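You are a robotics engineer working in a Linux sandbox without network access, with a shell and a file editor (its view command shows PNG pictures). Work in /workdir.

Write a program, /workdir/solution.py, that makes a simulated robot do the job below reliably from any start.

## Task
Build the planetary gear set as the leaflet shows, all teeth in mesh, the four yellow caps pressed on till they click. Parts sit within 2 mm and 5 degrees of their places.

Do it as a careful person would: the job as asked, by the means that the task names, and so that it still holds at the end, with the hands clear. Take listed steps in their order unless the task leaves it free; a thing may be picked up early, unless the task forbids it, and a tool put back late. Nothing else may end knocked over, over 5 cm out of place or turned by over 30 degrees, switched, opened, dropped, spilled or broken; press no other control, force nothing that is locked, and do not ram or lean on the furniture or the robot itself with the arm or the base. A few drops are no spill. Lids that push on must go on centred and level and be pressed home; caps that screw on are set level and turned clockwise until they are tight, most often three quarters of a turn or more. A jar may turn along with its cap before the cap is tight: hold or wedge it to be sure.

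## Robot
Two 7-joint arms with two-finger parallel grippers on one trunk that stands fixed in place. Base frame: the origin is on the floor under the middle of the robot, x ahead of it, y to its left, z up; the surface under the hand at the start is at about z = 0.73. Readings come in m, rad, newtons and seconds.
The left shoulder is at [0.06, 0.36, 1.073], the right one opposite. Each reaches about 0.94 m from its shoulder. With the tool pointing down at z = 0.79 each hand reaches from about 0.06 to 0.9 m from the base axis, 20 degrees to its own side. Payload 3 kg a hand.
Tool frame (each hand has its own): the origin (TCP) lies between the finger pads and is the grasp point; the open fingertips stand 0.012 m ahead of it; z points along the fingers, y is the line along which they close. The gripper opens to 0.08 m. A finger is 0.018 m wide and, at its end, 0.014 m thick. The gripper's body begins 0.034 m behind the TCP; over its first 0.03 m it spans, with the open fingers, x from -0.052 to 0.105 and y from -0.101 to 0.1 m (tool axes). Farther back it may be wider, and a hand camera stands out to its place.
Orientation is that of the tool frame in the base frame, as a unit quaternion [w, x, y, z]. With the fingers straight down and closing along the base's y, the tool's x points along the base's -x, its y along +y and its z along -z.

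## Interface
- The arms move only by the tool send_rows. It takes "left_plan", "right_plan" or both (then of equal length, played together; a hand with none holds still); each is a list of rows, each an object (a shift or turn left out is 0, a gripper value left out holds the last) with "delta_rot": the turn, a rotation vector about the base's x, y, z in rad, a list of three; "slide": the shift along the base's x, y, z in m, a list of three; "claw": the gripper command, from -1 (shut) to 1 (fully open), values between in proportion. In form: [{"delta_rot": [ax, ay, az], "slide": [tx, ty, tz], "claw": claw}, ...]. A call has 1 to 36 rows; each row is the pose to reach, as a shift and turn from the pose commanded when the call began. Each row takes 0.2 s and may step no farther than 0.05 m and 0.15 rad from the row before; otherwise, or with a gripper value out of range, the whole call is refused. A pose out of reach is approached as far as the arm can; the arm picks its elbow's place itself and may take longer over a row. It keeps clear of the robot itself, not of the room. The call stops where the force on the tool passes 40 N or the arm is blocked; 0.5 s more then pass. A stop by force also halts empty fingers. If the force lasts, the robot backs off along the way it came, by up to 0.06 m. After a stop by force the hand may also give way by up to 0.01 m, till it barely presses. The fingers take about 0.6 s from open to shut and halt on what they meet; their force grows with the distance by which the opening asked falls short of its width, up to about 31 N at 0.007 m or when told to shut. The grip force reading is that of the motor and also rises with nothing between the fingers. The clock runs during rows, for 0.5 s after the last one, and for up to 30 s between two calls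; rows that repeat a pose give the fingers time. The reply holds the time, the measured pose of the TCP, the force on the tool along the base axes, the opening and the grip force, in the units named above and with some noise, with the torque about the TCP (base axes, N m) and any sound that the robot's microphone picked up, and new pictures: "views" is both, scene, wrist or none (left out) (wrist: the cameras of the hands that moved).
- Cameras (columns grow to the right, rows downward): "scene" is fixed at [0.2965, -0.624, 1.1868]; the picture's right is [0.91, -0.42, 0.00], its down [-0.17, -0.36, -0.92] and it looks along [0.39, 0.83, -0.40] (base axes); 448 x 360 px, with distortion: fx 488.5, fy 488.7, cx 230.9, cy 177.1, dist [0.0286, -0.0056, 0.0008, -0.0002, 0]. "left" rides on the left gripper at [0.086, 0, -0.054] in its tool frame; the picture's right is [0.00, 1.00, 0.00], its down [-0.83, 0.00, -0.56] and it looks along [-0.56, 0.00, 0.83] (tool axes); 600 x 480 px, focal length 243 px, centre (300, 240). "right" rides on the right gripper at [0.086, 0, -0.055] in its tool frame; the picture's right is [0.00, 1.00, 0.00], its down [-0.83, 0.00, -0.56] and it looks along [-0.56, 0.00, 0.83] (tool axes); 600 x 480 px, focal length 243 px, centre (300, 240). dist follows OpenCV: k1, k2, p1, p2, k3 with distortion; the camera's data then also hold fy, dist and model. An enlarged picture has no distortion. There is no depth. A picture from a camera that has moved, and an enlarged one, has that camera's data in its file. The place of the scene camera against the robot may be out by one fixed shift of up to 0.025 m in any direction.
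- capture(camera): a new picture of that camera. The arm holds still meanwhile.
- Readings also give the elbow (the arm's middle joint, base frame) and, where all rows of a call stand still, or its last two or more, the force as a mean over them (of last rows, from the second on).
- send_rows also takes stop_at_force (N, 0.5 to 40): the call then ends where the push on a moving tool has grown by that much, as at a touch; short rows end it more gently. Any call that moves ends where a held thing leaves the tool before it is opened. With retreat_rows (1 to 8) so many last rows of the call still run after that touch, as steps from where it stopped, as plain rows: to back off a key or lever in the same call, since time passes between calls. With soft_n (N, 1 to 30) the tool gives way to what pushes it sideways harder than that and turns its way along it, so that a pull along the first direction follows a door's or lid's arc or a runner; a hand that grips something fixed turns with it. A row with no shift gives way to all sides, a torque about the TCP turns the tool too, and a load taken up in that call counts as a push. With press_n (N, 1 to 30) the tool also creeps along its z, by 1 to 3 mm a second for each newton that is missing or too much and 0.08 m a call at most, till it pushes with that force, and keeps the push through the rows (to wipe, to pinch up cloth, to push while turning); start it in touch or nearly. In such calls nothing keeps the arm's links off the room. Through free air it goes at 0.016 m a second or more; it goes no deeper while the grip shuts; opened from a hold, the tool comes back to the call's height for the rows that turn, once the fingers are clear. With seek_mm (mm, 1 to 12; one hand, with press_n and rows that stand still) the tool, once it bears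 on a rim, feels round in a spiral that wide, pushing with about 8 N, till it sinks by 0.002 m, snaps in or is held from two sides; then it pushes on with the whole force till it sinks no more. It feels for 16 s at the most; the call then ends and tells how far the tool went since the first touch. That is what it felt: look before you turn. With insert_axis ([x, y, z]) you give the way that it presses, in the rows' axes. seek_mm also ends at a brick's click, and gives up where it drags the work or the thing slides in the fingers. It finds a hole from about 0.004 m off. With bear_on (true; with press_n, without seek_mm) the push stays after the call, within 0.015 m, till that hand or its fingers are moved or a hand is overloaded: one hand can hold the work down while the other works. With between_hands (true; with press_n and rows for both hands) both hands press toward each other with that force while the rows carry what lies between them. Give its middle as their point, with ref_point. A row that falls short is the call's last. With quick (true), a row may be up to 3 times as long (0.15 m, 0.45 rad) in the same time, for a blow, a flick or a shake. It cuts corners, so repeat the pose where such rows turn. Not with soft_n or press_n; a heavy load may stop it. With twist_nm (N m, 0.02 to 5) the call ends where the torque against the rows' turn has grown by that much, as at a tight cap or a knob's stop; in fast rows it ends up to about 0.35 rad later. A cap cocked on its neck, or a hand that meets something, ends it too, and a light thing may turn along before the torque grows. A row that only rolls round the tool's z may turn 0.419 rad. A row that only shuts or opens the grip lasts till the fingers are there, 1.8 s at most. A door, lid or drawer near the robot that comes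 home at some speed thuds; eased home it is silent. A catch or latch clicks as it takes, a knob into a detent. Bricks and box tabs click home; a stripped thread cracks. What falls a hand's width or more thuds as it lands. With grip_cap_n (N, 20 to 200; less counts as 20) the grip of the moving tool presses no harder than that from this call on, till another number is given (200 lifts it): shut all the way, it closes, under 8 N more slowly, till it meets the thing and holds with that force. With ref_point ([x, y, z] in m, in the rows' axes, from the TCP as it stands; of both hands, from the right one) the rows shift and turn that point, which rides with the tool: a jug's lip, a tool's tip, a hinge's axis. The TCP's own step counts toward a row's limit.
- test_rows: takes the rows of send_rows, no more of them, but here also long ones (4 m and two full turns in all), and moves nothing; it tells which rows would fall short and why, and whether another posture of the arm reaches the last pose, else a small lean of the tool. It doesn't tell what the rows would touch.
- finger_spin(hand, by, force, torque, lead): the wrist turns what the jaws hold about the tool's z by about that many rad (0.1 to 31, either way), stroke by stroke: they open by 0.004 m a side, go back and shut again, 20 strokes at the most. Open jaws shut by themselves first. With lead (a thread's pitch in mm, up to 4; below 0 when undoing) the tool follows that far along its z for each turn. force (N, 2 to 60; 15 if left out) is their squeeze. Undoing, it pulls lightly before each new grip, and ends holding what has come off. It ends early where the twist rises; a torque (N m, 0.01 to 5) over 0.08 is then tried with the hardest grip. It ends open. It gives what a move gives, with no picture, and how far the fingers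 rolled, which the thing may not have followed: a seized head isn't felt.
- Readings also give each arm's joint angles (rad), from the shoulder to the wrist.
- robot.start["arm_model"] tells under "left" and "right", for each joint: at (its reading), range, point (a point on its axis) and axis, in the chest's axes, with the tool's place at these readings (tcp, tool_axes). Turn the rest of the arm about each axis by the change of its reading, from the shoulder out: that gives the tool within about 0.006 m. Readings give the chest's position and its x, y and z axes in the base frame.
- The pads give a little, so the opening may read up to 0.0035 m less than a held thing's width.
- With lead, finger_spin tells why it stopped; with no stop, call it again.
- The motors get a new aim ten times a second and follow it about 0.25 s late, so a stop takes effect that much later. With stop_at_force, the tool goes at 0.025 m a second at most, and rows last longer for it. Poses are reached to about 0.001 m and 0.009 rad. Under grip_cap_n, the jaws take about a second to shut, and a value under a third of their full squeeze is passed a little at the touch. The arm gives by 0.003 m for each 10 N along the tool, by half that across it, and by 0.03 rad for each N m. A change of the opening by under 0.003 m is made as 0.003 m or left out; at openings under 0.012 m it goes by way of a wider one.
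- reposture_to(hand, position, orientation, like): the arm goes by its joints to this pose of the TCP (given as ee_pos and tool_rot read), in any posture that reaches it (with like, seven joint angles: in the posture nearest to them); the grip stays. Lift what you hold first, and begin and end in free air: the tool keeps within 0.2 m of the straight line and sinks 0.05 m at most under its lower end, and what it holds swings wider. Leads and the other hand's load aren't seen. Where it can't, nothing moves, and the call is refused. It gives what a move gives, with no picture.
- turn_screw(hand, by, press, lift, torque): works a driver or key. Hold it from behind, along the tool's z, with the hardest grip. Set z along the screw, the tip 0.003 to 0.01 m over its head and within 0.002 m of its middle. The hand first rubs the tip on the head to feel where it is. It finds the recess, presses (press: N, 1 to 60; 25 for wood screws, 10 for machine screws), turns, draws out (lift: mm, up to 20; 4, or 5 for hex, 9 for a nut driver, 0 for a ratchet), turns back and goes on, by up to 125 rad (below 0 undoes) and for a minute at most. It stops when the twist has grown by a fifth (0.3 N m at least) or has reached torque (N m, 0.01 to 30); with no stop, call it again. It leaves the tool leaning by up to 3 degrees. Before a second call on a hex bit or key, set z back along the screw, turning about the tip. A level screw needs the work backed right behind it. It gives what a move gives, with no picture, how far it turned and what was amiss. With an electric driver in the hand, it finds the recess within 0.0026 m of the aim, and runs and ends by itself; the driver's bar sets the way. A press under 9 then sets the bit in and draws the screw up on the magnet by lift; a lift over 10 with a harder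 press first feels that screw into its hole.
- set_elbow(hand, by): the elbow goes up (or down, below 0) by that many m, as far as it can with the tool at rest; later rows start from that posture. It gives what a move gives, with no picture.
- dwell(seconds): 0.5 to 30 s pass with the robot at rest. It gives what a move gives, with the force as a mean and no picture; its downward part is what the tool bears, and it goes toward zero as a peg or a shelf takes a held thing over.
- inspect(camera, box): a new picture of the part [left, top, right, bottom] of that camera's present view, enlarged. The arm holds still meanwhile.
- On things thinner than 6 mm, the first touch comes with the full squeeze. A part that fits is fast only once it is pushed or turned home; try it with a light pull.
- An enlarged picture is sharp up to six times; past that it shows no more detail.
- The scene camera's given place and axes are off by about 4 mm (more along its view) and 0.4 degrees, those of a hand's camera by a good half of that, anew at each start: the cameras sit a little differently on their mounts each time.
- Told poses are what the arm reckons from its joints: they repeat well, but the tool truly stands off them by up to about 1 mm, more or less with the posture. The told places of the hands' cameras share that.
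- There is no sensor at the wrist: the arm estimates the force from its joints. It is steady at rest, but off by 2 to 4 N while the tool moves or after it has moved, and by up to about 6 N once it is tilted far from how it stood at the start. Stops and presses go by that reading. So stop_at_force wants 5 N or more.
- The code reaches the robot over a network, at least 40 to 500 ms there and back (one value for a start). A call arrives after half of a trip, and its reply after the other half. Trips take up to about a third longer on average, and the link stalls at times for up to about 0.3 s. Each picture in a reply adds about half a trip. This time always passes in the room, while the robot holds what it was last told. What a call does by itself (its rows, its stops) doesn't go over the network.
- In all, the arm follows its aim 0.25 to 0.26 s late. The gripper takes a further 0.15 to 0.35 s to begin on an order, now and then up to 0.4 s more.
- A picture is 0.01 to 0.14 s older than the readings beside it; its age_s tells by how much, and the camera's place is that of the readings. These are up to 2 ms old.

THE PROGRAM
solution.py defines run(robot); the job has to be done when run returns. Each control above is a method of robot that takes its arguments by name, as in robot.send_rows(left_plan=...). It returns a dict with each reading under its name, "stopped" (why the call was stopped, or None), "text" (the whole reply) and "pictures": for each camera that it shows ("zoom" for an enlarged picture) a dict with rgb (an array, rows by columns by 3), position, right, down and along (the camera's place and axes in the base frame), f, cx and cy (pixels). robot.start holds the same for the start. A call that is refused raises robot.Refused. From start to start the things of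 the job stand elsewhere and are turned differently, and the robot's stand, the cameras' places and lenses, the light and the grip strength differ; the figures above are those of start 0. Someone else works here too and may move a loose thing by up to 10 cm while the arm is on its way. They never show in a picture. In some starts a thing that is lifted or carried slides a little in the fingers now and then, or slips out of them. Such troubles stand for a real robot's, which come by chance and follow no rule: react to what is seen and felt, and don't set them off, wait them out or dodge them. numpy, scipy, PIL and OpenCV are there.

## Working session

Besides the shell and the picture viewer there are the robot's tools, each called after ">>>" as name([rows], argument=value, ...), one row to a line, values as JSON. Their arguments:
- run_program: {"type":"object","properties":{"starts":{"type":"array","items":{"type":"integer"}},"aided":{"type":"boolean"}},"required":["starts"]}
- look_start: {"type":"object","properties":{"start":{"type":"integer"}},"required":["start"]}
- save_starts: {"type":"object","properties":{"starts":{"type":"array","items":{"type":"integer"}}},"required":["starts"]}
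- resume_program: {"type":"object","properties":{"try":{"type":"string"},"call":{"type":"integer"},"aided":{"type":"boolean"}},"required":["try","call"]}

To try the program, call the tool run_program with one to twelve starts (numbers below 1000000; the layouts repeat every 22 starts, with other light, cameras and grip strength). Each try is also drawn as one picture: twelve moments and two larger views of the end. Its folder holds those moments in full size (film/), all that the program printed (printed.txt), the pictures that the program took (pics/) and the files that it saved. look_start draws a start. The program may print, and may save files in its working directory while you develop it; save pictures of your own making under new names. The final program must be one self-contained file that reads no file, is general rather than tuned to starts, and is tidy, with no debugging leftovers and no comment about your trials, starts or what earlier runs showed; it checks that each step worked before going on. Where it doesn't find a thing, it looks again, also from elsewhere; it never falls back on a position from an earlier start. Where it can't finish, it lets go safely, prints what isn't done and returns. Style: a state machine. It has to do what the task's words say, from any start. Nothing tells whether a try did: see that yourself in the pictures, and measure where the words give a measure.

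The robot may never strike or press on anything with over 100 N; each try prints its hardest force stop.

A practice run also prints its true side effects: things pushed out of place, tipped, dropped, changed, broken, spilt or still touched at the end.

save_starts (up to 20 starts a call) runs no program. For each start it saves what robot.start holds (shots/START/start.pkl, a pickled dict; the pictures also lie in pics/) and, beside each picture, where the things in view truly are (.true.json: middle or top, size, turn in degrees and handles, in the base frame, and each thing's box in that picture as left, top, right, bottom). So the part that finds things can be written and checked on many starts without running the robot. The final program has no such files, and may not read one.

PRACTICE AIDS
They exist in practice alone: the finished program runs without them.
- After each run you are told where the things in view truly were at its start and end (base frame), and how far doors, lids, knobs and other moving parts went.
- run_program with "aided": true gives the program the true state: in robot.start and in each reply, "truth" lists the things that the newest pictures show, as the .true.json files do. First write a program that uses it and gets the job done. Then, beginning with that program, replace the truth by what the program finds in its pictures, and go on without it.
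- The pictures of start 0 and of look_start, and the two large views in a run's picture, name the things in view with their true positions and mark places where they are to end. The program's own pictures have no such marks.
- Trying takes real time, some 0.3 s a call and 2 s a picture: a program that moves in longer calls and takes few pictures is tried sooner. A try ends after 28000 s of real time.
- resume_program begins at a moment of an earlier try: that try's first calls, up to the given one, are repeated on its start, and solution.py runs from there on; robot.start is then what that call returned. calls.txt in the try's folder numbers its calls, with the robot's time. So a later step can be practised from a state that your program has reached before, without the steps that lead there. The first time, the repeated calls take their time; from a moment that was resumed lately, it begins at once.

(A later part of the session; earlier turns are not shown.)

View /workdir/dev/o1.png

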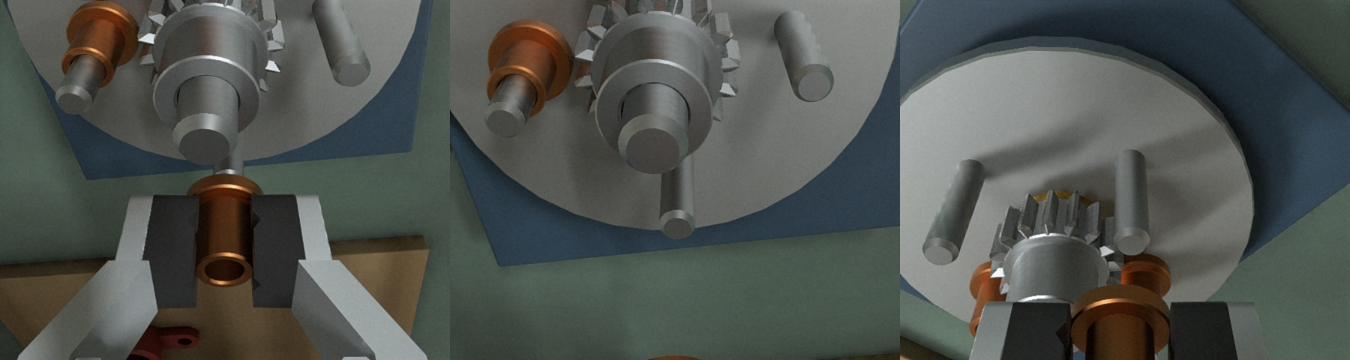

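```bash
cd /workdir; wc -l src/*.py; cat src/10_core.py src/55_plan.py src/60_arm.py
```

```text
   104 src/10_core.py
   112 src/20_shape.py
   108 src/25_parts.py
    97 src/27_kinds.py
    89 src/30_view.py
   164 src/35_fit.py
   279 src/40_chart.py
    81 src/50_hand.py
   269 src/55_plan.py
   150 src/60_arm.py
   614 src/70_job.py
    14 src/90_main.py
  2081 total
"""Builds the planetary gear set on its carrier, in the order of the leaflet.

The parts are found by fitting their known shapes to the edges in pictures of the hands' cameras. Each part is taken,
stood up first if it lies badly, seen again in the fingers, lined up over its pin, put on, and checked on its seat.
Job is the state machine that does this; all that comes before it serves it.
"""
import contextlib
import copy
import dataclasses
import functools

import cv2
import numpy as np
from scipy.spatial import ConvexHull
from scipy.spatial.transform import Rotation

MM = 1e-3
UP = np.array([0.0, 0.0, 1.0])
DOWN = np.diag([-1.0, 1.0, -1.0])   # the tool with its fingers straight down
TABLE = 0.73
BOARD = TABLE + 9 * MM
rad, deg = np.radians, np.degrees


# ---------------------------------------------------------------- frames

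def unit(v):
    v = np.asarray(v, float)
    return v / np.maximum(np.linalg.norm(v, axis=-1, keepdims=True), 1e-12)


def turn(vector):
    return Rotation.from_rotvec(np.asarray(vector, float)).as_matrix()


def rotvec(matrix):
    return Rotation.from_matrix(matrix).as_rotvec()


def turn_between(a, b):
    """The shortest turn, as a rotation vector, that takes direction a to b."""
    axis = np.cross(a, b)
    if np.linalg.norm(axis) < 1e-9:
        return np.zeros(3) if np.dot(a, b) > 0 else np.pi * unit(np.cross(a, [0.6, 0.8, 0.1]))
    return unit(axis) * np.arctan2(np.linalg.norm(axis), np.dot(a, b))


def heading(angle):
    return np.array([np.cos(angle), np.sin(angle), 0.0])


def span(a, b, step):
    """Values from a to b, both included, at most a step apart."""
    return np.linspace(a, b, 1 + int(np.ceil(abs(b - a) / step - 1e-9)))


def lattice(*axes):
    """Every combination of the values on the axes, one to a row."""
    return np.stack(np.meshgrid(*axes, indexing='ij'), axis=-1).reshape(-1, len(axes)).astype(float)


def wrap(angle, period=2 * np.pi):
    return (angle + period / 2) % period - period / 2


class Pose:
    """A rigid placement: p is the origin, the columns of R are the axes."""

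    def __init__(self, p=(0, 0, 0), R=None):
        self.p = np.array(p, float)
        self.R = np.eye(3) if R is None else np.array(R, float)

    def __matmul__(self, other):
        return Pose(self.p + self.R @ other.p, self.R @ other.R)

    def __call__(self, points):
        return np.asarray(points, float) @ self.R.T + self.p

    def inv(self):
        return Pose(-self.R.T @ self.p, self.R.T)

    def local(self, points):
        return (np.asarray(points, float) - self.p) @ self.R

    def shifted(self, by):
        return Pose(self.p + by, self.R)

    def turned(self, by, about):
        R = turn(by)
        return Pose(about + R @ (self.p - about), R @ self.R)

    @property
    def axis(self):
        return self.R[:, 2]

    @property
    def tilt(self):
        return float(np.arccos(np.clip(self.R[2, 2], -1, 1)))

    @property
    def yaw(self):
        return float(np.arctan2(self.R[1, 0], self.R[0, 0]))


# ---------------------------------------------------------------- planning how to take and set down a part

SEATING_PLAY, PARKING_PLAY = 2.5 * MM, 4.5 * MM   # how far each finger draws back to let go


def parking_leans(kind):
    """The pitches at which the tool can put a part on the table; a plate on edge keeps the hand well above it."""
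    return rad(np.arange(-85, 61, 5) if kind is PLATE else np.arange(-50, 31, 5))


def remaining_tilt(kind, held, leans):
    """The tilt that a held part has when the tool is pitched by each of the leans."""
    upward = -np.sin(leans) * held.axis[0] - np.cos(leans) * held.axis[2]
    return np.arccos(np.clip(np.abs(upward) if kind.two_sided else upward, -1, 1))


def tilt_cost(kind, tilt):
    """What remains to be done for a part that is let go at this tilt: it tips upright, lies down or stays."""
    if kind is PLATE:
        return np.interp(deg(tilt), [0, 15, 60, 72, 80], [0, 0.2, 1, 2, 8])
    return np.interp(deg(tilt), [0, 15, 28, 45, 75, 90, 105, 120, 135, 180], [0, 0.2, 1, 4, 4, 4, 4.4, 5.5, 8, 8])


class Hold:
    """One way to pinch a part: its pose in the tool's frame, its width there, and the widest that the fingers pass."""

    GRIP, RELEASE = 0.0, 1   # the opening that is asked for to hold the part, and which way it changes to let go

    def __init__(self, kind, pose, width, widest, cost, period=0.0):
        self.pose, self.width, self.widest, self.cost = pose, width, widest, cost
        self.period = period   # the turn about the part's axis after which it can be had again; 0: any
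        self.parking_cost = 3.5 + tilt_cost(kind, remaining_tilt(kind, pose, parking_leans(kind))).min()

    def opening(self, play, passing=True):
        """An opening with this play on each side: of all that the fingers pass, or just of what they hold."""
        return max((self.widest if passing else self.width) + 2 * play, 12.5 * MM)

    def reads_as(self, gap):
        return -3.6 * MM < gap - self.width < 2 * MM

    def is_empty(self, gap):
        return abs(gap - self.GRIP) < 2.5 * MM

    def loosened(self, gap, wanted):
        """The wanted opening, or one that surely frees the part if that is too near the present one."""
        return gap + self.RELEASE * max(self.RELEASE * (wanted - gap), 4 * MM)


class SpreadHold(Hold):
    """The backs of the fingers press outward in a part's bore, so that a heavy ring hangs from its middle."""

    GRIP, RELEASE = WIDE_OPEN, -1

    def opening(self, play, passing=True):
        return self.width - 2 * (play + 2 * MM)


class AskewHold(Hold):
    """The pads pinch a part across opposite rims, and it may turn between them."""

    def reads_as(self, gap):
        return not self.is_empty(gap) and gap < self.width + 2 * MM


def holds_by_band(kind, band):
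    length = band.high - band.low
    pad = lattice(span(-10.5, 10.5, 3), [0], span(-10, 13.5, 3)) * MM
    steepest = 85 if kind is PLATE else 140 if kind.two_sided else 180
    for pitch, across, depth in lattice(np.arange(-175, 181, 5), [-6, -3, 0, 3, 6], np.arange(2, 13, 1.5)):
        R = turn([0, rad(pitch), 0]) @ DOWN
        pose = Pose([across * MM, 0, depth * MM] - R[:, 2] * (band.low + band.high) / 2, R)
        x, _, z = pose(np.outer(np.linspace(band.low, band.high, 21), UP)).T
        contact = length * np.mean((np.abs(x) < 8 * MM) & (z > -5 * MM) & (z < 11.5 * MM))
        x, _, z = pose.local(pad).T
        on_wider_piece = band.radius < 0.9 * kind.radius and np.any((z > 0) & (z < band.low) & (abs(x) < kind.radius))
        if contact > min(0.6 * length, 4.5 * MM) and not on_wider_piece and abs(pitch) <= steepest:
            widest = kind.radius if abs(pitch) > 35 and steepest == 180 else band.radius
            cost = band.cost + 2 * max(0, 1 - contact / min(length, 11 * MM)) + 0.4 * (across / 6) ** 2
            yield Hold(kind, pose, 2 * band.radius, 2 * widest, cost)


def holds_by_ends(kind):
    shallowest = max(12, kind.bands[0].radius / MM + 5)
    for sign, across, depth in lattice([-1, 1], [-8, -4, 0, 4, 8], np.arange(4, shallowest + 0.1, 2)):
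        pose = kind.with_middle(np.array([across, 0, depth]) * MM, turn([sign * np.pi / 2, 0, 0]))
        yield Hold(kind, pose, kind.height, kind.height, 0.5 + (across / 8) ** 2 + (max(depth - 5, 0) / 6) ** 2)


def holds_by_arm():
    """For a plate that lies upside down: the pads pinch the end of an arm, so that it can be turned over."""
    for sign, pitch, depth in lattice([-1, 1], np.arange(100, 201, 5), [4, 7, 10]):
        R = turn([0, sign * rad(pitch), 0]) @ DOWN
        end = np.array([-28.5 * sign, 0, 2.4]) * MM
        yield Hold(PLATE, Pose(UP * depth * MM - R @ end, R), 17 * MM, 17 * MM, depth / 10, PLATE.period)


def holds_in_ring():
    """The fingertips end just over the teeth, inside the collar."""
    for pitch, short in lattice(rad(np.arange(-20, 21, 5)), [0, 3]):
        R = turn([0, pitch, 0]) @ DOWN
        depth = (7.5 + short + 9 * abs(np.sin(pitch))) * MM
        yield SpreadHold(RING, Pose(UP * depth - R[:, 2] * 24 * MM, R), 70 * MM, 70 * MM, 0.3 * short + 4 * abs(pitch))


@functools.lru_cache(maxsize=None)
def holds_of(kind):
    if kind is RING:
        return list(holds_in_ring())
    holds = [hold for band in kind.bands for hold in holds_by_band(kind, band)]
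    return holds + list(holds_by_arm() if kind is PLATE else holds_by_ends(kind))


@functools.lru_cache(maxsize=None)
def askew_holds_of(kind):
    """Holds that are only good for taking a part out of a tight place."""
    holds = []
    for skew, pitch, across, depth in lattice(span(-80, 80, 10), np.arange(0, 360, 7.5), [-6, 0, 6], [4, 7, 10]):
        pose = kind.with_middle(np.array([across, 0, depth]) * MM, turn([0, rad(pitch), 0]) @ turn([rad(skew), 0, 0]))
        points = pose(kind.outline)
        x, y, z = points[np.argsort(points[:, 1])[[0, -1]]].T
        width, offset = round(np.ptp(y), 4), np.hypot(np.ptp(x), np.ptp(z))
        if np.all((np.abs(x) < 8.5 * MM) & (z > -5 * MM) & (z < 11.5 * MM)) and offset < 0.7 * width < 42 * MM:
            holds.append(AskewHold(kind, pose.shifted([0, -y.mean(), 0]), width, width, 2 * offset / width))
    return holds


def tools_around(target, spins, held):
    """Tool poses (origins, axes) that put a held part at the target, for each spin about the part's axis."""
    R = target.R @ turn(np.outer(spins, UP)) @ held.R.T
    return target.p - R @ held.p, R


def way_in(R):
    """The direction, as nearly upward as may be, from which open fingers come without touching the part."""
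    closing = R[..., 1]
    return unit(UP - closing * closing[..., 2:])


def crowding(relief, p, R, gap, approach=()):
    """How far hand poses must rise to be clear of the relief, and a cost for how close they come to it."""
    fingers = finger_points(gap)
    rise = np.maximum(0.8 * MM - relief.clearance(p, R, fingers, 1 * MM),
                      1.5 * MM - relief.clearance(p, R, BODY, 4 * MM)).clip(0)
    cost = np.full(len(p), np.inf)
    near = rise < 7 * MM
    p, R = p[near] + np.outer(rise[near], UP), R[near]
    close = relief.clearance(p, R, fingers, 2 * MM)
    cost[near] = (0.3 * (close < 2 * MM) + 0.5 * (close < 0) + 0.3 * (relief.clearance(p, R, fingers, 5 * MM) < 0)
                  + 0.5 * (relief.clearance(p, R, BODY, 12 * MM) < 0))
    for back in approach:
        cost[near] += np.where(relief.clearance(p + back * way_in(R), R, fingers, 1 * MM) < 0.8 * MM, np.inf, 0)
    return rise, cost


@dataclasses.dataclass
class Option:
    """A pose for one hand, with its opening and what it costs."""
    cost: float
    side: str
    tool: Pose
    gap: float = WIDE_OPEN
    rise: float = 0.0       # how far above the pose the hand has to let go
    hold: Hold = None
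    spin: float = 0.0
    direct: bool = False    # whether a grasp leads straight on to the part's seat

    def resembles(self, other):
        return (self.side == other.side and np.trace(self.tool.R.T @ other.tool.R) > 2.85
                and np.linalg.norm(self.tool.p - other.tool.p) < 0.1)


def ranked(cost, side, p, R, gap=WIDE_OPEN, rise=None):
    return [Option(cost[i], side, Pose(p[i], R[i]), gap, 0.0 if rise is None else rise[i])
            for i in np.argsort(cost) if np.isfinite(cost[i])]


def grasp_options(side, part, holds, relief):
    """All the ways in which this hand can get one of the holds on the part where it lies."""
    kind, target = part.kind, part.pose
    if kind is PLATE:
        spins = rad(np.arange(0, 360, 15))
    else:
        level = np.cross(UP, target.axis) if np.sin(target.tilt) > 0.035 else np.cross(UP, target.p - SHOULDERS[side])
        spins = rad(np.arange(0, 360, 10)) + np.arctan2(-level @ target.R[:, 0], level @ target.R[:, 1])
    used, found = [], []
    for hold in holds:
        p, R = tools_around(target, spins, hold.pose)
        fits = (R[:, 2, 0] > -np.sin(rad(36))) & (R[:, 2, 2] < -np.cos(rad(53))) & (np.abs(R[:, 2, 1]) < 0.4)
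        if hold.period:
            fits &= np.abs(wrap(spins, hold.period)) < rad(1)
        used += [hold] * fits.sum()
        found.append((spins[fits], p[fits], R[fits]))
    if not used:
        return []
    spin, p, R = (np.concatenate(column) for column in zip(*found))
    cost = posture_cost(side, p, R) + [hold.cost for hold in used] + 8 * R[:, 2, 1] ** 2 + 0.6 * R[:, 2, 0] ** 2
    options = []
    for play, extra in ((3.5 * MM, 0), (2 * MM, 0.6)):
        gaps = np.array([hold.opening(play) for hold in used])
        for gap in np.unique(gaps):
            index = np.flatnonzero((gaps == gap) & np.isfinite(cost))
            index = index[relief.clearance(p[index], R[index], finger_points(gap)[::7], 1 * MM) > 0]
            rise, crowded = crowding(relief, p[index], R[index], gap, (6 * MM, 15 * MM))
            clear = (rise == 0) & np.isfinite(crowded)
            options += [Option(cost[i] + extra + c, side, Pose(p[i], R[i]), gap, hold=used[i], spin=spin[i])
                        for i, c in zip(index[clear], crowded[clear])]
    return options


def seating_options(side, kind, held, gap, seat, relief):
    """All the ways in which this hand can put the held part on its seat and open to the gap, the best first."""
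    pitch = np.arccos(np.clip(-held.axis[2], -1, 1))
    if pitch > rad(27):
        return []
    spins = rad(np.arange(0, 360, 7.5)) - np.arctan2(held.R[1, 0], held.R[1, 1])
    p, R = tools_around(seat, np.arange(4) * np.pi / 2 if kind is PLATE else spins, held)
    rise, crowded = crowding(relief, p, R, gap)
    cost = posture_cost(side, p, R) + crowded + (1 if kind is CAP else 0.15) * rise / MM + (pitch / rad(13)) ** 2
    return ranked(np.where((rise > 1.5 * MM) & (kind is CAP), np.inf, cost), side, p, R, gap, rise)


def parking_options(side, kind, held, gap, spot, relief):
    """All the ways in which this hand can put the held part down at the spot, the best first."""
    leans = parking_leans(kind)
    fine = span(leans[0], leans[-1], rad(1))
    leans = np.unique([*leans, fine[np.argmin(remaining_tilt(kind, held, fine))]])
    lean, yaw = lattice(leans, rad(np.arange(0, 360, 15))).T
    R = tool_axes(yaw, lean)
    p = spot - R @ kind.middle(held)
    p[:, 2] = spot[2] - (held(kind.outline) @ R[:, 2].T).min(axis=0)
    rise, crowded = crowding(relief, p, R, gap)
    cost = (posture_cost(side, p, R) + crowded + 0.4 * rise / MM + 0.3 * lean ** 2
            + tilt_cost(kind, remaining_tilt(kind, held, lean)))
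    return ranked(cost, side, p, R, gap, rise)


def plans_for(part, holds, seat, relief):
    """Grasps of the part. Each leads on to the seat, or else to the table for a better grasp."""
    plans = []
    for side in SHOULDERS:
        seating_cost = {}
        for grasp in grasp_options(side, part, holds, relief):
            hold, spin = grasp.hold, round(grasp.spin % (np.pi / 2), 3) if part.kind is PLATE else 0.0
            if (hold, spin) not in seating_cost:
                held, gap = hold.pose @ Pose(R=turn(UP * -spin)), hold.opening(SEATING_PLAY, passing=False)
                seatings = seating_options(side, part.kind, held, gap, seat.shifted(-UP * 0.7 * MM), relief)
                seating_cost[hold, spin] = seatings[0].cost if seatings else np.inf
            grasp.direct = seating_cost[hold, spin] < hold.parking_cost
            grasp.cost += min(seating_cost[hold, spin], hold.parking_cost)
            plans.append(grasp)
    return plans


def view_options(arm, point, distance, relief, yaws=None, pitches=(-15, 0, 15, 30), angles=(12, 25, 38), avoid=()):
    """Poses from which the hand's camera sees the point steeply, from about the distance and not as in `avoid`."""
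    if yaws is None:
        yaws = bearing_of(arm.side, point) + rad(np.arange(-120, 121, 30))
    yaw, pitch, angle, factor = lattice(yaws, rad(pitches), rad(angles), [1, 1.2, 1.45, 1.75, 2.1]).T
    R = tool_axes(yaw, pitch)
    ray = R[:, :, 2] * np.cos(angle)[:, None] - R[:, :, 0] * np.sin(angle)[:, None]
    p = point - ray * (distance * factor)[:, None] - R @ arm.mount.p
    cost = (posture_cost(arm.side, p, R) + ((pitch + angle) / rad(40)) ** 2 + 3 * np.log(factor) + pitch ** 2
            + 0.1 * np.abs(wrap(yaw - lean_and_yaw(arm.pose.R)[1])))
    for earlier in avoid:
        cost += 3 * np.exp(-np.sum((ray - unit(point - earlier)) ** 2, axis=1) / 0.15)
    cost[relief.clearance(p, R, arm.hand_points(WIDE_OPEN), 10 * MM) < 15 * MM] = np.inf
    return ranked(cost, arm.side, p, R)


# ---------------------------------------------------------------- one arm with its camera

class Trouble(Exception):
    """A move did not go as planned."""


def camera_pose(picture):
    u, _, vt = np.linalg.svd(np.array([picture['right'], picture['down'], picture['along']]).T)
    return Pose(picture['position'], u @ vt)


class Arm:
    FREE_ROWS = 300   # rows of the picture that the fingers never reach
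    CLIMB = 0.02      # how far the hand rises or sinks in a row while it travels
    CEILING = 1.1     # and the highest that it goes

    def __init__(self, robot, side):
        self.robot, self.side = robot, side
        self.read(robot.start)
        picture = robot.start['pictures'][side]
        self.f, self.size = picture['f'], np.array(picture['rgb'].shape[1::-1])
        self.mount = self.pose.inv() @ camera_pose(picture)
        self.correction = Pose()      # the camera's true place in its told frame
        self.table_chroma = None
        self.load = None              # points of a held part, in the tool's frame
        self.clicked = False          # set when a move is heard to snap something home
        self.rest = Pose([0.38, SHOULDERS[side][1], 1.03], DOWN)

    def call(self, control, **arguments):
        try:
            return getattr(self.robot, control)(**arguments)
        except self.robot.Refused as refusal:
            raise Trouble('%s was refused: %s' % (control, refusal)) from refusal

    def read(self, reply):
        w, x, y, z = reply[self.side + '_tool_rot']
        self.pose = Pose(reply[self.side + '_ee_pos'], Rotation.from_quat([x, y, z, w]).as_matrix())
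        self.gap = reply[self.side + '_finger_gap']
        self.elbow = np.array(reply[self.side + '_elbow'])

    def elbow_swing(self):
        """How far the elbow stands outward of the upright plane through shoulder and wrist."""
        shoulder = SHOULDERS[self.side]
        outward = unit(np.cross(UP, self.pose.p - WRIST * self.pose.axis - shoulder)) * np.sign(shoulder[1])
        return (self.elbow - shoulder) @ outward

    def mind_elbow(self):
        """Raises an elbow that has drifted sideways, where it could meet a wall or a shelf."""
        if abs(self.elbow_swing()) > 0.07:
            self.read(self.call('set_elbow', hand=self.side, by=0.1))
            log('   elbow raised, now %.0f' % (self.elbow_swing() * 1e3))  #dev

    def hand_points(self, gap):
        return np.vstack([finger_points(gap), BODY] + ([] if self.load is None else [self.load]))

    def rows(self, poses, gap=None):
        claw = {} if gap is None else {'claw': float(np.clip(2 * gap / WIDE_OPEN - 1, -1, 1))}
        rows, spin = [], np.zeros(3)
        for pose in poses:
            short_way = rotvec(pose.R @ self.pose.R.T)
            long_way = short_way - 2 * np.pi * unit(short_way)
            spin = min(short_way, long_way, key=lambda way: np.linalg.norm(way - spin))
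            rows.append({'slide': (pose.p - self.pose.p).tolist(), 'delta_rot': spin.tolist(), **claw})
        return {self.side + '_plan': rows}

    def move(self, *poses, pace=0.03, gap=None, **options):
        """Goes straight from pose to pose, `pace` metres to a row. Returns the last reply."""
        poses = list(poses)
        while poses:
            steps, last = [], self.pose
            while poses and len(steps) < 36 and np.linalg.norm(rotvec(last.R @ self.pose.R.T)) < 2.5:
                shift, spin = poses[0].p - last.p, rotvec(poses[0].R @ last.R.T)
                count = np.ceil(max(np.linalg.norm(shift) / pace, np.linalg.norm(spin) / min(0.14, 12 * pace)))
                last = poses.pop(0) if count <= 1 else Pose(last.p + shift / count, turn(spin / count) @ last.R)
                steps.append(last)
            reply = self.call('send_rows', **self.rows(steps, gap), **options)
            self.read(reply)
            self.clicked |= 'snap' in reply['text']
            log_move(self, steps[-1], reply, options)  #dev
            if reply['stopped'] or np.linalg.norm(self.pose.p - steps[-1].p) > 0.03:
                break
        return reply

    def set_gap(self, gap):
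        self.move(self.pose, gap=gap)

    def rise(self, by, direction=UP):
        self.move(self.pose.shifted(by * direction), pace=0.01)

    def route(self, goal, relief):
        """Poses that lead to the goal, climbing where the relief asks for it; None if there is no way."""
        ends = (self.pose, goal)
        leans = np.array([lean_and_yaw(end.R)[0] for end in ends])
        yaws = [wrist_turn(self.side, end.p, end.R) + bearing_of(self.side, end.p) for end in ends]
        turning = abs(yaws[1] - yaws[0]) + np.linalg.norm(leans[1] - leans[0])
        count = 1 + int(max(np.linalg.norm(goal.p - self.pose.p) / 0.03, turning / 0.12))
        share = np.linspace(0, 1, 4 * count + 1)
        p = self.pose.p + np.outer(share, goal.p - self.pose.p)
        R = turn(leans[0] + np.outer(share, leans[1] - leans[0])) @ tool_axes(yaws[0] + share * (yaws[1] - yaws[0]))
        needed = p[:, 2] + 12 * MM - relief.clearance(p, R, self.hand_points(self.gap), 8 * MM)
        needed[np.logical_and.accumulate(needed > self.CEILING)] = self.pose.p[2]   # no wall is where the hand is
        rows_apart = count * np.abs(share[:, None] - share)
        level = np.max(needed - self.CLIMB * np.maximum(rows_apart - 1.5, 0), axis=1)
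        if level.max() > self.CEILING:
            return None
        p[:, 2] = np.maximum(p[:, 2], level)
        poses = [Pose(*place) for place in zip(p[::4], R[::4])]
        up = poses[:1] * 2 if level[0] > self.pose.p[2] else []
        down = poses[-1:] + [goal] if level[-1] > goal.p[2] else []
        return up + poses[1:] + down

    def can_follow(self, poses):
        poses = poses[::-(1 + len(poses) // 36)][::-1]
        text = self.call('test_rows', **self.rows(poses))['text']
        if 'short' in text: log('   test', text[:200])  #dev
        return 'short' not in text

    def follow(self, poses, gap=None):
        """Travels through free air, and raises Trouble if something is in the way."""
        self.mind_elbow()
        reply = self.move(*poses, pace=0.04, gap=gap)
        if not reply['stopped'] and np.linalg.norm(self.pose.p - poses[-1].p) > 3 * MM:
            reply = self.move(poses[-1])
        if reply['stopped']:
            raise Trouble(reply['stopped'])

    def picture(self, left, top, height):
        box = [int(left), int(top), int(left + height * 5 // 4), int(top + height)]
        picture = self.call('inspect', camera=self.side, box=box)['pictures']['zoom']
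        view = View(picture['rgb'], picture['f'], (picture['cx'] - 0.5, picture['cy'] - 0.5), camera_pose(picture),
                    self.correction, self.table_chroma)
        self.pose = view.told @ self.mount.inv()
        view.tool, view.gap = self.pose, self.gap
        log_view(self, view)  #dev
        return view

    def look(self, point, radius):
        """An enlarged picture of all within the radius of the point."""
        seen = (self.pose @ self.mount @ self.correction).local(point)
        half = np.clip(self.f * radius * np.linalg.norm(seen) / seen[2] ** 2, 40, self.size[1] / 2) // 4 * 4
        corner = self.size / 2 + self.f * seen[:2] / seen[2] - [1.25 * half, half]
        return self.picture(*np.clip(corner, 0, self.size - [2.5 * half, 2 * half]), 2 * half)

    def look_wide(self, full=False):
        """A picture of what lies in front of the fingers: enlarged, or at the camera's full width."""
        if not full:
            return self.picture((self.size[0] - 1.25 * self.FREE_ROWS) / 2, 0, self.FREE_ROWS)
        view = self.picture(0, 0, self.size[1])
        view.rgb = view.rgb[:self.FREE_ROWS]
        return view
```

```bash
cd /workdir; sed -n 1,420p src/70_job.py
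```

```text
# ---------------------------------------------------------------- the job

FAIR, SURE = 0.72, 0.96   # support for a part, as a share of what it gets in a plain picture


class GiveUp(Exception):
    """The job cannot be finished."""


def hover(part, relief):
    """How far a part seems to be over what it rests on."""
    return relief.over(part.pose(part.kind.surface[::3]), -4 * MM).min()


def resting(part, view, relief):
    """A part's distance is poorly seen: slides it along the line of sight out of, or onto, what it rests on."""
    ray, height = unit(part.middle - view.camera.p), hover(part, relief)
    play = 0.6 * MM if part.kind.height > part.kind.radius else 7 * MM
    excess = (height - np.clip(height, -0.3 * MM, play)) * (abs(height) < 7 * MM)
    return Part(part.kind, part.pose.shifted(ray * excess / max(-ray[2], 0.4)))


def sight(view, kinds, point, slack, bench, doubtful):
    """The unknown part near the point that a view shows best, and the support for it."""
    relief = bench.relief(clutter=False)
    hidden, found = hidden_by(relief), [(None, 0.0)]
    for kind in kinds:
        taken = [part.middle for part in bench.parts() if part.kind is kind]
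        stand = THRUST_STAND if kind is THRUST else 0

        def possible(pose):
            part = Part(kind, pose)
            return (-4 * MM < hover(part, relief) < 25 * MM
                    and all(np.linalg.norm(part.middle - other) > 6 * MM for other in taken))

        low, high = relief.floors(point, slack + kind.size / 2) + [0, stand]
        count = 1 + int((high - low) * kind.radius / (0.17 * MM))
        fits = [search_part(view, kind, [*point[:2], z + kind.height / 2], slack, hidden, taken, possible)
                for z in low + (np.arange(count) + 0.5) / count * (high - low)]
        fits += [refine_around(view, kind, part.pose, hidden) for part in doubtful if part.kind is kind]
        log('   examine', point * 1e3, kind.name, [(round(quality(m), 2), round(deg(p.tilt)), round(1e3 * hover(Part(kind, p), relief), 1)) for p, m in fits])  #dev
        for pose, matches in fits:
            part, support = resting(Part(kind, pose), view, relief), quality(matches) / kind.clarity
            part.matches = matches  #dev
            if possible(pose) and (support > SURE or hover(part, relief) < 5 * MM + stand):
                found.append((part, support))
    return max(found, key=lambda sighting: sighting[1])


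def fit_in_fingers(view, kind, expected):
    """The pose of a held part, which may have slid or swung between the pads, and its matches."""
    hidden, closing = hidden_by(), view.tool.R[:, 1]

    def pinched(pose):
        shift = kind.middle(pose) - kind.middle(expected)
        return (np.linalg.norm(shift) < 10 * MM and abs(shift @ closing) < 4 * MM
                and abs(abs(pose.axis @ closing) - abs(expected.axis @ closing)) < 0.25)

    def drawn_from(pose):
        pose, matches = refine([view], kind, pose, 1.5 * MM, hidden)
        if kind.period and kind is not PLATE:
            return refine([view], kind, best_phase([view], kind, pose, hidden), 0.5 * MM, hidden)
        return pose, matches

    def better(fit, other):
        clearly = quality(other[1]) > quality(fit[1]) + 0.04 and evidence(other[1]) > evidence(fit[1])
        return other if clearly and pinched(other[0]) else fit

    fit = functools.reduce(better, [drawn_from(expected.shifted(-UP * slide * MM)) for slide in (0, 3, 6)])
    if quality(fit[1]) < FAIR * kind.clarity:
        fit = better(fit, search_part(view, kind, kind.middle(expected), 10 * MM, hidden, possible=pinched))
    pose, matches = fit
    return kind.end_for_end(pose) if kind.two_sided and pose.axis @ expected.axis < 0 else pose, matches


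class Job:
    """A state machine: each state is a method that returns the next one."""

    TRIES_PER_SEAT = 12

    def __init__(self, robot):
        self.arms = {side: Arm(robot, side) for side in SHOULDERS}
        self.arm = self.arms['left']   # the one at work; the other one rests
        self.bench = Bench()
        self.kind = self.pin = None    # the seat that is being filled
        self.part = self.grasp = None  # the part for it, and how it is taken
        self.held = None               # its pose in the tool's frame while it is held
        self.seating = None            # how it is to be put on its seat
        self.last_seen = None
        self.earlier = []              # the grasps that were made for this seat
        self.tries = 0
        self.doubts = 0                # how often the part has not looked as expected, just before the grasp

    def run(self, state):
        while state:
            log_state(self, state)  #dev
            try:
                state = state()
            except Trouble as trouble:
                print('Trouble:', trouble)
                state = self.recover

    def count_try(self):
        self.tries += 1
        if self.tries > self.TRIES_PER_SEAT:
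            raise GiveUp('the %s could not be put in its place' % self.kind.name)

    # ---- moving and looking

    def use(self, side):
        if self.arm.side != side:
            self.go_to_rest()
            self.arm = self.arms[side]

    def go_to_rest(self):
        if np.linalg.norm(self.arm.pose.p - self.arm.rest.p) > 0.01:
            self.arm.follow(self.arm.route(self.arm.rest, self.bench.relief()) or [self.arm.rest])

    def go_to_first(self, options, relief, ahead=lambda option: [option.tool]):
        """Of some options, goes to the first pose of the first one whose poses the arm can all reach."""
        refused = []
        for option in options:
            if any(option.resembles(other) for other in refused):
                continue
            self.use(option.side)
            first, *rest = ahead(option)
            route = self.arm.route(first, relief)
            if route and self.arm.can_follow(route + rest):
                self.arm.follow(route)
                return option
            refused.append(option)
            if len(refused) > 15:
                break
        return None

    def go_and_face(self, point, distance, side=None, **wishes):
        """Takes a camera to where it sees the point well. Tells whether there is such a place."""
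        relief = self.bench.relief()
        options = []
        for arm in [self.arms[side]] if side else self.arms.values():
            options += view_options(arm, point, distance, relief, **wishes)[:60]
        options.sort(key=lambda option: option.cost + 0.5 * (option.side != self.arm.side))
        return self.go_to_first(options, relief) is not None

    def wide_views(self, points):
        return [self.arm.look_wide() for point in points
                if self.go_and_face(point, 0.27, yaws=rad([-30, 0, 30]), pitches=(-10, 0, 10, 20), angles=(20,))]

    def tiles(self, rows):
        """Points on the table whose wide views cover these rows of it, from left to right."""
        columns = span(*self.bench.sides(0.2), 0.23)[::-1]
        return [np.array([x, y, TABLE]) for k, y in enumerate(columns) for x in rows[::1 if k % 2 else -1]]

    def examine(self, point, kinds, slack=16 * MM):
        """The unknown part of one of these kinds near the point, or None. If in doubt, two views have to agree."""
        size, eyes, doubtful, wishes = max(kind.size for kind in kinds), [], [], {}
        low, high = self.bench.relief(clutter=False).floors(point, slack + size / 2)
        aim = np.array([*point[:2], (low + high + kinds[0].height) / 2])
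        for _ in range(3):
            side = self.arm.side if eyes else None
            face = functools.partial(self.go_and_face, aim, 0.15 + size / 2, side, avoid=eyes)
            if not (wishes and face(**wishes) or face()):
                break
            view = self.arm.look(aim, size + slack + 3 * MM + (high - low) / 4)
            eyes.append(view.camera.p)
            part, support = sight(view, kinds, point, slack + size / 16, self.bench, doubtful)
            if part: log_fit(view, part.kind, part.pose, part.matches, 'examine hover %.1f support %.2f' % (hover(part, self.bench.relief(clutter=False)) * 1e3, support))  #dev
            if support > SURE or support > FAIR and any(part.agrees_with(other, 4.5 * MM) for other in doubtful):
                return part
            if support > FAIR:
                doubtful.append(part)
                along = np.arctan2(part.pose.axis[1], part.pose.axis[0]) + rad([0, 180])
                wishes = dict(yaws=along, pitches=(0, 15), angles=(38,)) if np.sin(part.pose.tilt) > 0.7 else {}
            elif support < 0.5 or len(eyes) > 1:
                break
        return None

    def take_stock(self, views):
        """Looks closely at every spot in the views that may be a part that is still missing."""
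        bench, tried = self.bench, []
        for kind in bench.missing():
            for point in bench.spots(views, kind)[:kind.count + 8]:
                alike = [other for other in bench.missing() if other.colour == kind.colour
                         and other.size < 2 * kind.size and kind.size < 2 * other.size]
                taken = [part.middle for part in bench.loose if part.kind is not RING] + tried
                if kind in alike and all(np.linalg.norm((point - other)[:2]) > 13 * MM for other in taken):
                    bench.add_loose(self.examine(point, alike))
                    tried.append(point)
            if kind.colour != 'grey' or kind is RING:
                tried = []

    def look_over(self, points):
        views = self.wide_views(points)
        if views:
            self.take_stock(views)
            self.bench.map_clutter(views)

    def look_on_carrier(self):
        """Looks for a grey part that has dropped onto the grey carrier, where its colour does not give it away."""
        bench, kind, carrier = self.bench, self.kind, self.bench.carrier
        if kind.colour != 'grey' or not self.earlier or np.linalg.norm(self.last_seen - carrier.middle) > 0.2:
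            return
        between_pins = [carrier.middle + 30 * MM * heading(carrier.pose.yaw + (k + 0.5) * np.pi / 2) for k in range(4)]
        points, slack = ([carrier.middle], 45 * MM) if kind is RING else (between_pins, 30 * MM)
        for point in points:
            if kind in bench.missing():
                bench.add_loose(self.examine(point, [kind], slack))

    def find_carrier(self, views):
        """Finds the carrier in wide views and fits it, with what is on it, in a close one. Tells whether it did."""
        carrier, whole = self.bench.carrier, assembly(self.bench.seats)
        former = carrier.pose
        for guess in carrier_guesses(views):
            pose = carrier.pose = Pose(guess.p, turn(UP * (former.yaw + wrap(guess.yaw - former.yaw, np.pi / 2))))
            if self.go_and_face(carrier.middle, 0.2, self.arm.side):
                view = self.arm.look(carrier.middle, 0.1)
                fits = []
                for angle in rad([0, 90, -90]):
                    rough, _ = refine([view], whole, pose.turned(UP * angle, pose.p), 7 * MM, hidden_by(), level=True)
                    fits.append(refine_around(view, whole, rough, hidden_by(), level=True))
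                carrier.pose, matches = max(fits, key=lambda fit: evidence(fit[1]))
                log_fit(view, CARRIER, carrier.pose, matches, 'find carrier')  #dev
                if quality(matches) > 0.35:
                    return True
        carrier.pose = former
        return False

    def calibrate(self):
        """Finds the true place of the working hand's camera from views of the carrier."""
        arm, carrier = self.arm, self.bench.carrier
        ahead = 0.6 * bearing_of(arm.side, carrier.pose.p)
        views = []
        for round_of_views in (((-52, 0), (0, -15), (52, 0)), ((25, 15), (-25, 15))):
            for yaw, pitch in round_of_views:
                yaws = ahead + rad([yaw - 10, yaw, yaw + 10])
                if self.go_and_face(carrier.middle, 0.17, arm.side, yaws=yaws, pitches=(pitch, pitch + 10)):
                    views.append(arm.look(carrier.middle, 0.075))
            if len(views) > 1:
                start = Pose([*carrier.pose.p[:2], TABLE], carrier.pose.R)
                pose, correction, support = fit_carrier_and_mount(views, start, Pose())
                log('   calibrated', arm.side, pose.p * 1e3, deg(pose.yaw), correction.p * 1e3, deg(rotvec(correction.R)), support)  #dev
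                if support > 0.45:
                    carrier.pose, arm.correction = pose, correction
                    return
        raise Trouble('the %s camera could not be calibrated' % arm.side)

    def fit_held(self, view):
        """Updates the held part's pose in the hand from a picture. Tells whether it was seen there."""
        expected = self.arm.pose @ self.held
        pose, matches = fit_in_fingers(view, self.kind, expected)
        log_fit(view, self.kind, pose, matches, 'held moved %s %.1f' % (expected.local(pose.p) * 1e3, deg(np.arccos(min(1, pose.axis @ expected.axis)))))  #dev
        as_expected = Part(self.kind, pose).agrees_with(Part(self.kind, expected), 1.5 * MM)
        if quality(matches) < (0.25 if as_expected else 0.35):
            return False
        self.hold_at(self.arm.pose.inv() @ pose)
        return True

    def hold_at(self, held):
        self.held = held
        self.arm.load = None if held is None else held(self.kind.outline[::1 + len(self.kind.outline) // 80])

    def check_grip(self):
        if self.grasp.hold.is_empty(self.arm.gap):
            raise Trouble('the %s has left the fingers' % self.kind.name)

    def let_go(self, gap):
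        self.last_seen = self.kind.middle(self.arm.pose @ self.held)
        self.arm.set_gap(self.grasp.hold.loosened(self.arm.gap, gap))
        self.hold_at(None)

    def height_over_seat(self, view, kind, pin):
        """How far above its seat the picture shows the part; None if it is not on its pin."""
        seat = self.bench.seat(kind, pin)
        hidden = hidden_by(self.bench.relief(self.bench.carrier, clutter=False), self.bench.carrier)
        fits = []
        for height in span(0, kind.entry - kind.seat, 2.5 * MM):
            pose = seat.shifted(UP * height)
            if kind.period and kind is not PLATE:
                pose = best_phase([view], kind, pose, hidden)
            fits.append(refine([view], kind, pose, 1.2 * MM, hidden, every=2))
        pose, matches = max(fits, key=lambda fit: evidence(fit[1]))
        ray = unit(kind.middle(pose) - view.camera.p)
        on_axis = pose.shifted(ray * ((seat.p - pose.p)[:2] @ ray[:2]) / (ray[:2] @ ray[:2]))
        log_fit(view, kind, pose, matches, 'seat off %s height %.2f' % ((pose.p - seat.p) * 1e3, (on_axis.p[2] - seat.p[2]) * 1e3))  #dev
        if quality(matches) < 0.3 or np.linalg.norm((pose.p - seat.p)[:2]) > 3 * MM:
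            return None
        return max(on_axis.p[2] - seat.p[2], np.sin(pose.tilt) * kind.radius - MM)

    def fit_carrier(self, view, *parts):
        """Updates the carrier's pose and its gears' phase. Tells whether it was seen about where it should be."""
        carrier = self.bench.carrier
        start = Pose([*carrier.pose.p[:2], TABLE], carrier.pose.R)
        pose, matches = refine_around(view, assembly(self.bench.seats), start, hidden_by(*parts), level=True)
        log_fit(view, CARRIER, pose, matches, 'carrier moved %s %.2f' % ((pose.p - carrier.pose.p) * 1e3, deg(pose.yaw - carrier.pose.yaw)))  #dev
        if quality(matches) < 0.35 or abs(pose.p[2] - TABLE) > 2.5 * MM:
            return False
        carrier.pose = pose
        if self.kind in (PLANET, RING):
            self.bench.note_teeth(view, hidden_by(self.bench.relief(carrier, clutter=False), *parts))
            log('   mesh %.0f (%.0f)' % (deg(np.angle(self.bench.mesh)), abs(self.bench.mesh)))  #dev
        return True

    def overview(self):
        """Wide views of the table from high up, from more places if the carrier is not in the first ones."""
        views = {arm: [] for arm in self.arms.values()}
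        for arm in views:
            arm.follow([arm.rest], gap=WIDE_OPEN)
        for stations in (((0.38, 0.36, -15), (0.55, 0.27, 15)), ((0.6, 0.1, 5), (0.5, 0.1, -5))):
            for arm, own in views.items():
                for x, y, pitch in stations:
                    arm.follow([Pose([x, np.copysign(y, arm.rest.p[1]), arm.rest.p[2]], tool_axes(0, rad(pitch)))])
                    own.append(arm.look_wide(full=True))
                arm.follow([arm.rest])
                arm.table_chroma = table_chroma(own)
                for view in own:
                    view.table_chroma = arm.table_chroma
            if carrier_guesses(sum(views.values(), [])):
                return views
        raise GiveUp('the carrier was not found')

    # ---- the states

    def look_around(self):
        """Finds the carrier, calibrates both cameras on it, and maps the bench and its parts."""
        bench, overview = self.bench, self.overview()
        views = sum(overview.values(), [])
        bench.carrier = Part(CARRIER, carrier_guesses(views)[0])
        bench.map_fixtures(views)
        for arm in self.arms.values():
            arm.rest.p[1] = np.clip(arm.rest.p[1], *bench.sides(0.15))
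            arm.follow([arm.rest])
        self.use('right')
        if not self.find_carrier(views):
            raise Trouble('the carrier was not found')
        for side in ('right', 'left'):
            self.use(side)
            self.calibrate()
            for view in overview[self.arm]:
                view.camera = view.told @ self.arm.correction
        survey = self.wide_views(self.tiles([0.6, 0.82]))
        bench.map_fixtures(views + survey)
        self.take_stock(survey)
        bench.map_fixtures(views + survey)
        bench.map_clutter(survey)
        log_bench(bench)  #dev
        return self.choose

    def choose(self):
        """Picks the part for the next seat and a way to take it, and brings the open hand over it."""
        bench = self.bench
        if bench.next_seat() != (self.kind, self.pin):
            (self.kind, self.pin), self.tries, self.doubts, self.earlier = bench.next_seat(), 0, 0, []
        if self.kind is None:
            return self.finish
        self.count_try()
        parts = [part for part in bench.loose if part.kind is self.kind]
        if not parts:
            return self.search
        parts.sort(key=lambda part: (part is not self.part, round(part.pose.tilt, 1)))
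        seat = bench.seat(self.kind, self.pin)
        for holds, clutter in ((holds_of, True), (holds_of, False), (askew_holds_of, False)):
            for self.part in parts:
                plans = plans_for(self.part, holds(self.kind), seat, bench.relief(self.part, clutter=clutter))
                plans.sort(key=lambda plan: plan.cost + sum(plan.resembles(other) for other in self.earlier))
                self.grasp = self.go_to_first(
                    plans, bench.relief(), lambda plan: [plan.tool.shifted(30 * MM * way_in(plan.tool.R)), plan.tool])
                if self.grasp:
                    log_plan(self)  #dev
                    return self.take
        raise GiveUp('no hand can take the %s' % self.kind.name)

    def take(self):
        """Checks that the part is still there, closes the fingers on it and lifts it."""
        arm, part, kind, grasp = self.arm, self.part, self.kind, self.grasp
        arm.set_gap(grasp.gap)
        arm.clicked = False
        relief = self.bench.relief(part, clutter=False)
        view = arm.look(part.middle, kind.size + 6 * MM)
        pose, matches = refine_around(view, kind, part.pose, hidden_by(relief))
        seen = resting(Part(kind, pose), view, relief)
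        shift = seen.middle - part.middle
        log_fit(view, kind, pose, matches, 'pregrasp shift %s' % (shift * 1e3))  #dev
        support, goal = quality(matches) / kind.clarity, grasp.tool
        if support > FAIR and seen.agrees_with(part, 6 * MM):
            part.pose, goal = seen.pose, goal.shifted(shift)
        elif self.doubts == 0:
            self.doubts, self.last_seen = 1, part.middle
            self.bench.loose.remove(part)
            return self.locate
        elif self.doubts == 1 and support > SURE:
            self.doubts, part.pose = 2, seen.pose
            return self.choose
        self.doubts, self.last_seen = 0, part.middle
        self.bench.loose.remove(part)
        arm.move(goal.shifted(way_in(goal.R) * 20 * MM), pace=0.01)
        arm.move(goal, pace=3 * MM, stop_at_force=10)
        self.earlier.append(grasp)
        if np.linalg.norm(arm.pose.p - goal.p) > 3.5 * MM:
            raise Trouble('the fingers did not get to the %s' % kind.name)
        arm.set_gap(grasp.hold.GRIP)
        if not grasp.hold.reads_as(arm.gap):
            raise Trouble('the fingers did not close on the %s as planned' % kind.name)
        self.hold_at(arm.pose.inv() @ part.pose)
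        arm.rise(np.clip(15 * MM - relief.over(arm.pose(arm.load), 8 * MM).min(), 20 * MM, 60 * MM))
        self.check_grip()
        if not self.fit_held(arm.look(kind.middle(arm.pose @ self.held), kind.size + 6 * MM)):
            return self.set_down
        return self.carry if grasp.direct else self.set_down

    def set_down(self):
        """Puts the held part on the bare table, as upright as the hand can, for a better grasp."""
        arm, relief = self.arm, self.bench.relief()
        gap = self.grasp.hold.opening(PARKING_PLAY)
        options = parking_options(arm.side, self.kind, self.held, gap, self.bench.free_spot(), relief)
        option = self.go_to_first(options, relief, lambda o: [o.tool.shifted(UP * (o.rise + 15 * MM)), o.tool])
        if option is None:
            raise GiveUp('there is no room to put the %s down' % self.kind.name)
        self.check_grip()
        self.fit_held(arm.look(self.kind.middle(arm.pose @ self.held), self.kind.size + 6 * MM))
        above = (arm.pose @ self.held)(self.kind.outline)[:, 2].min() - TABLE
```

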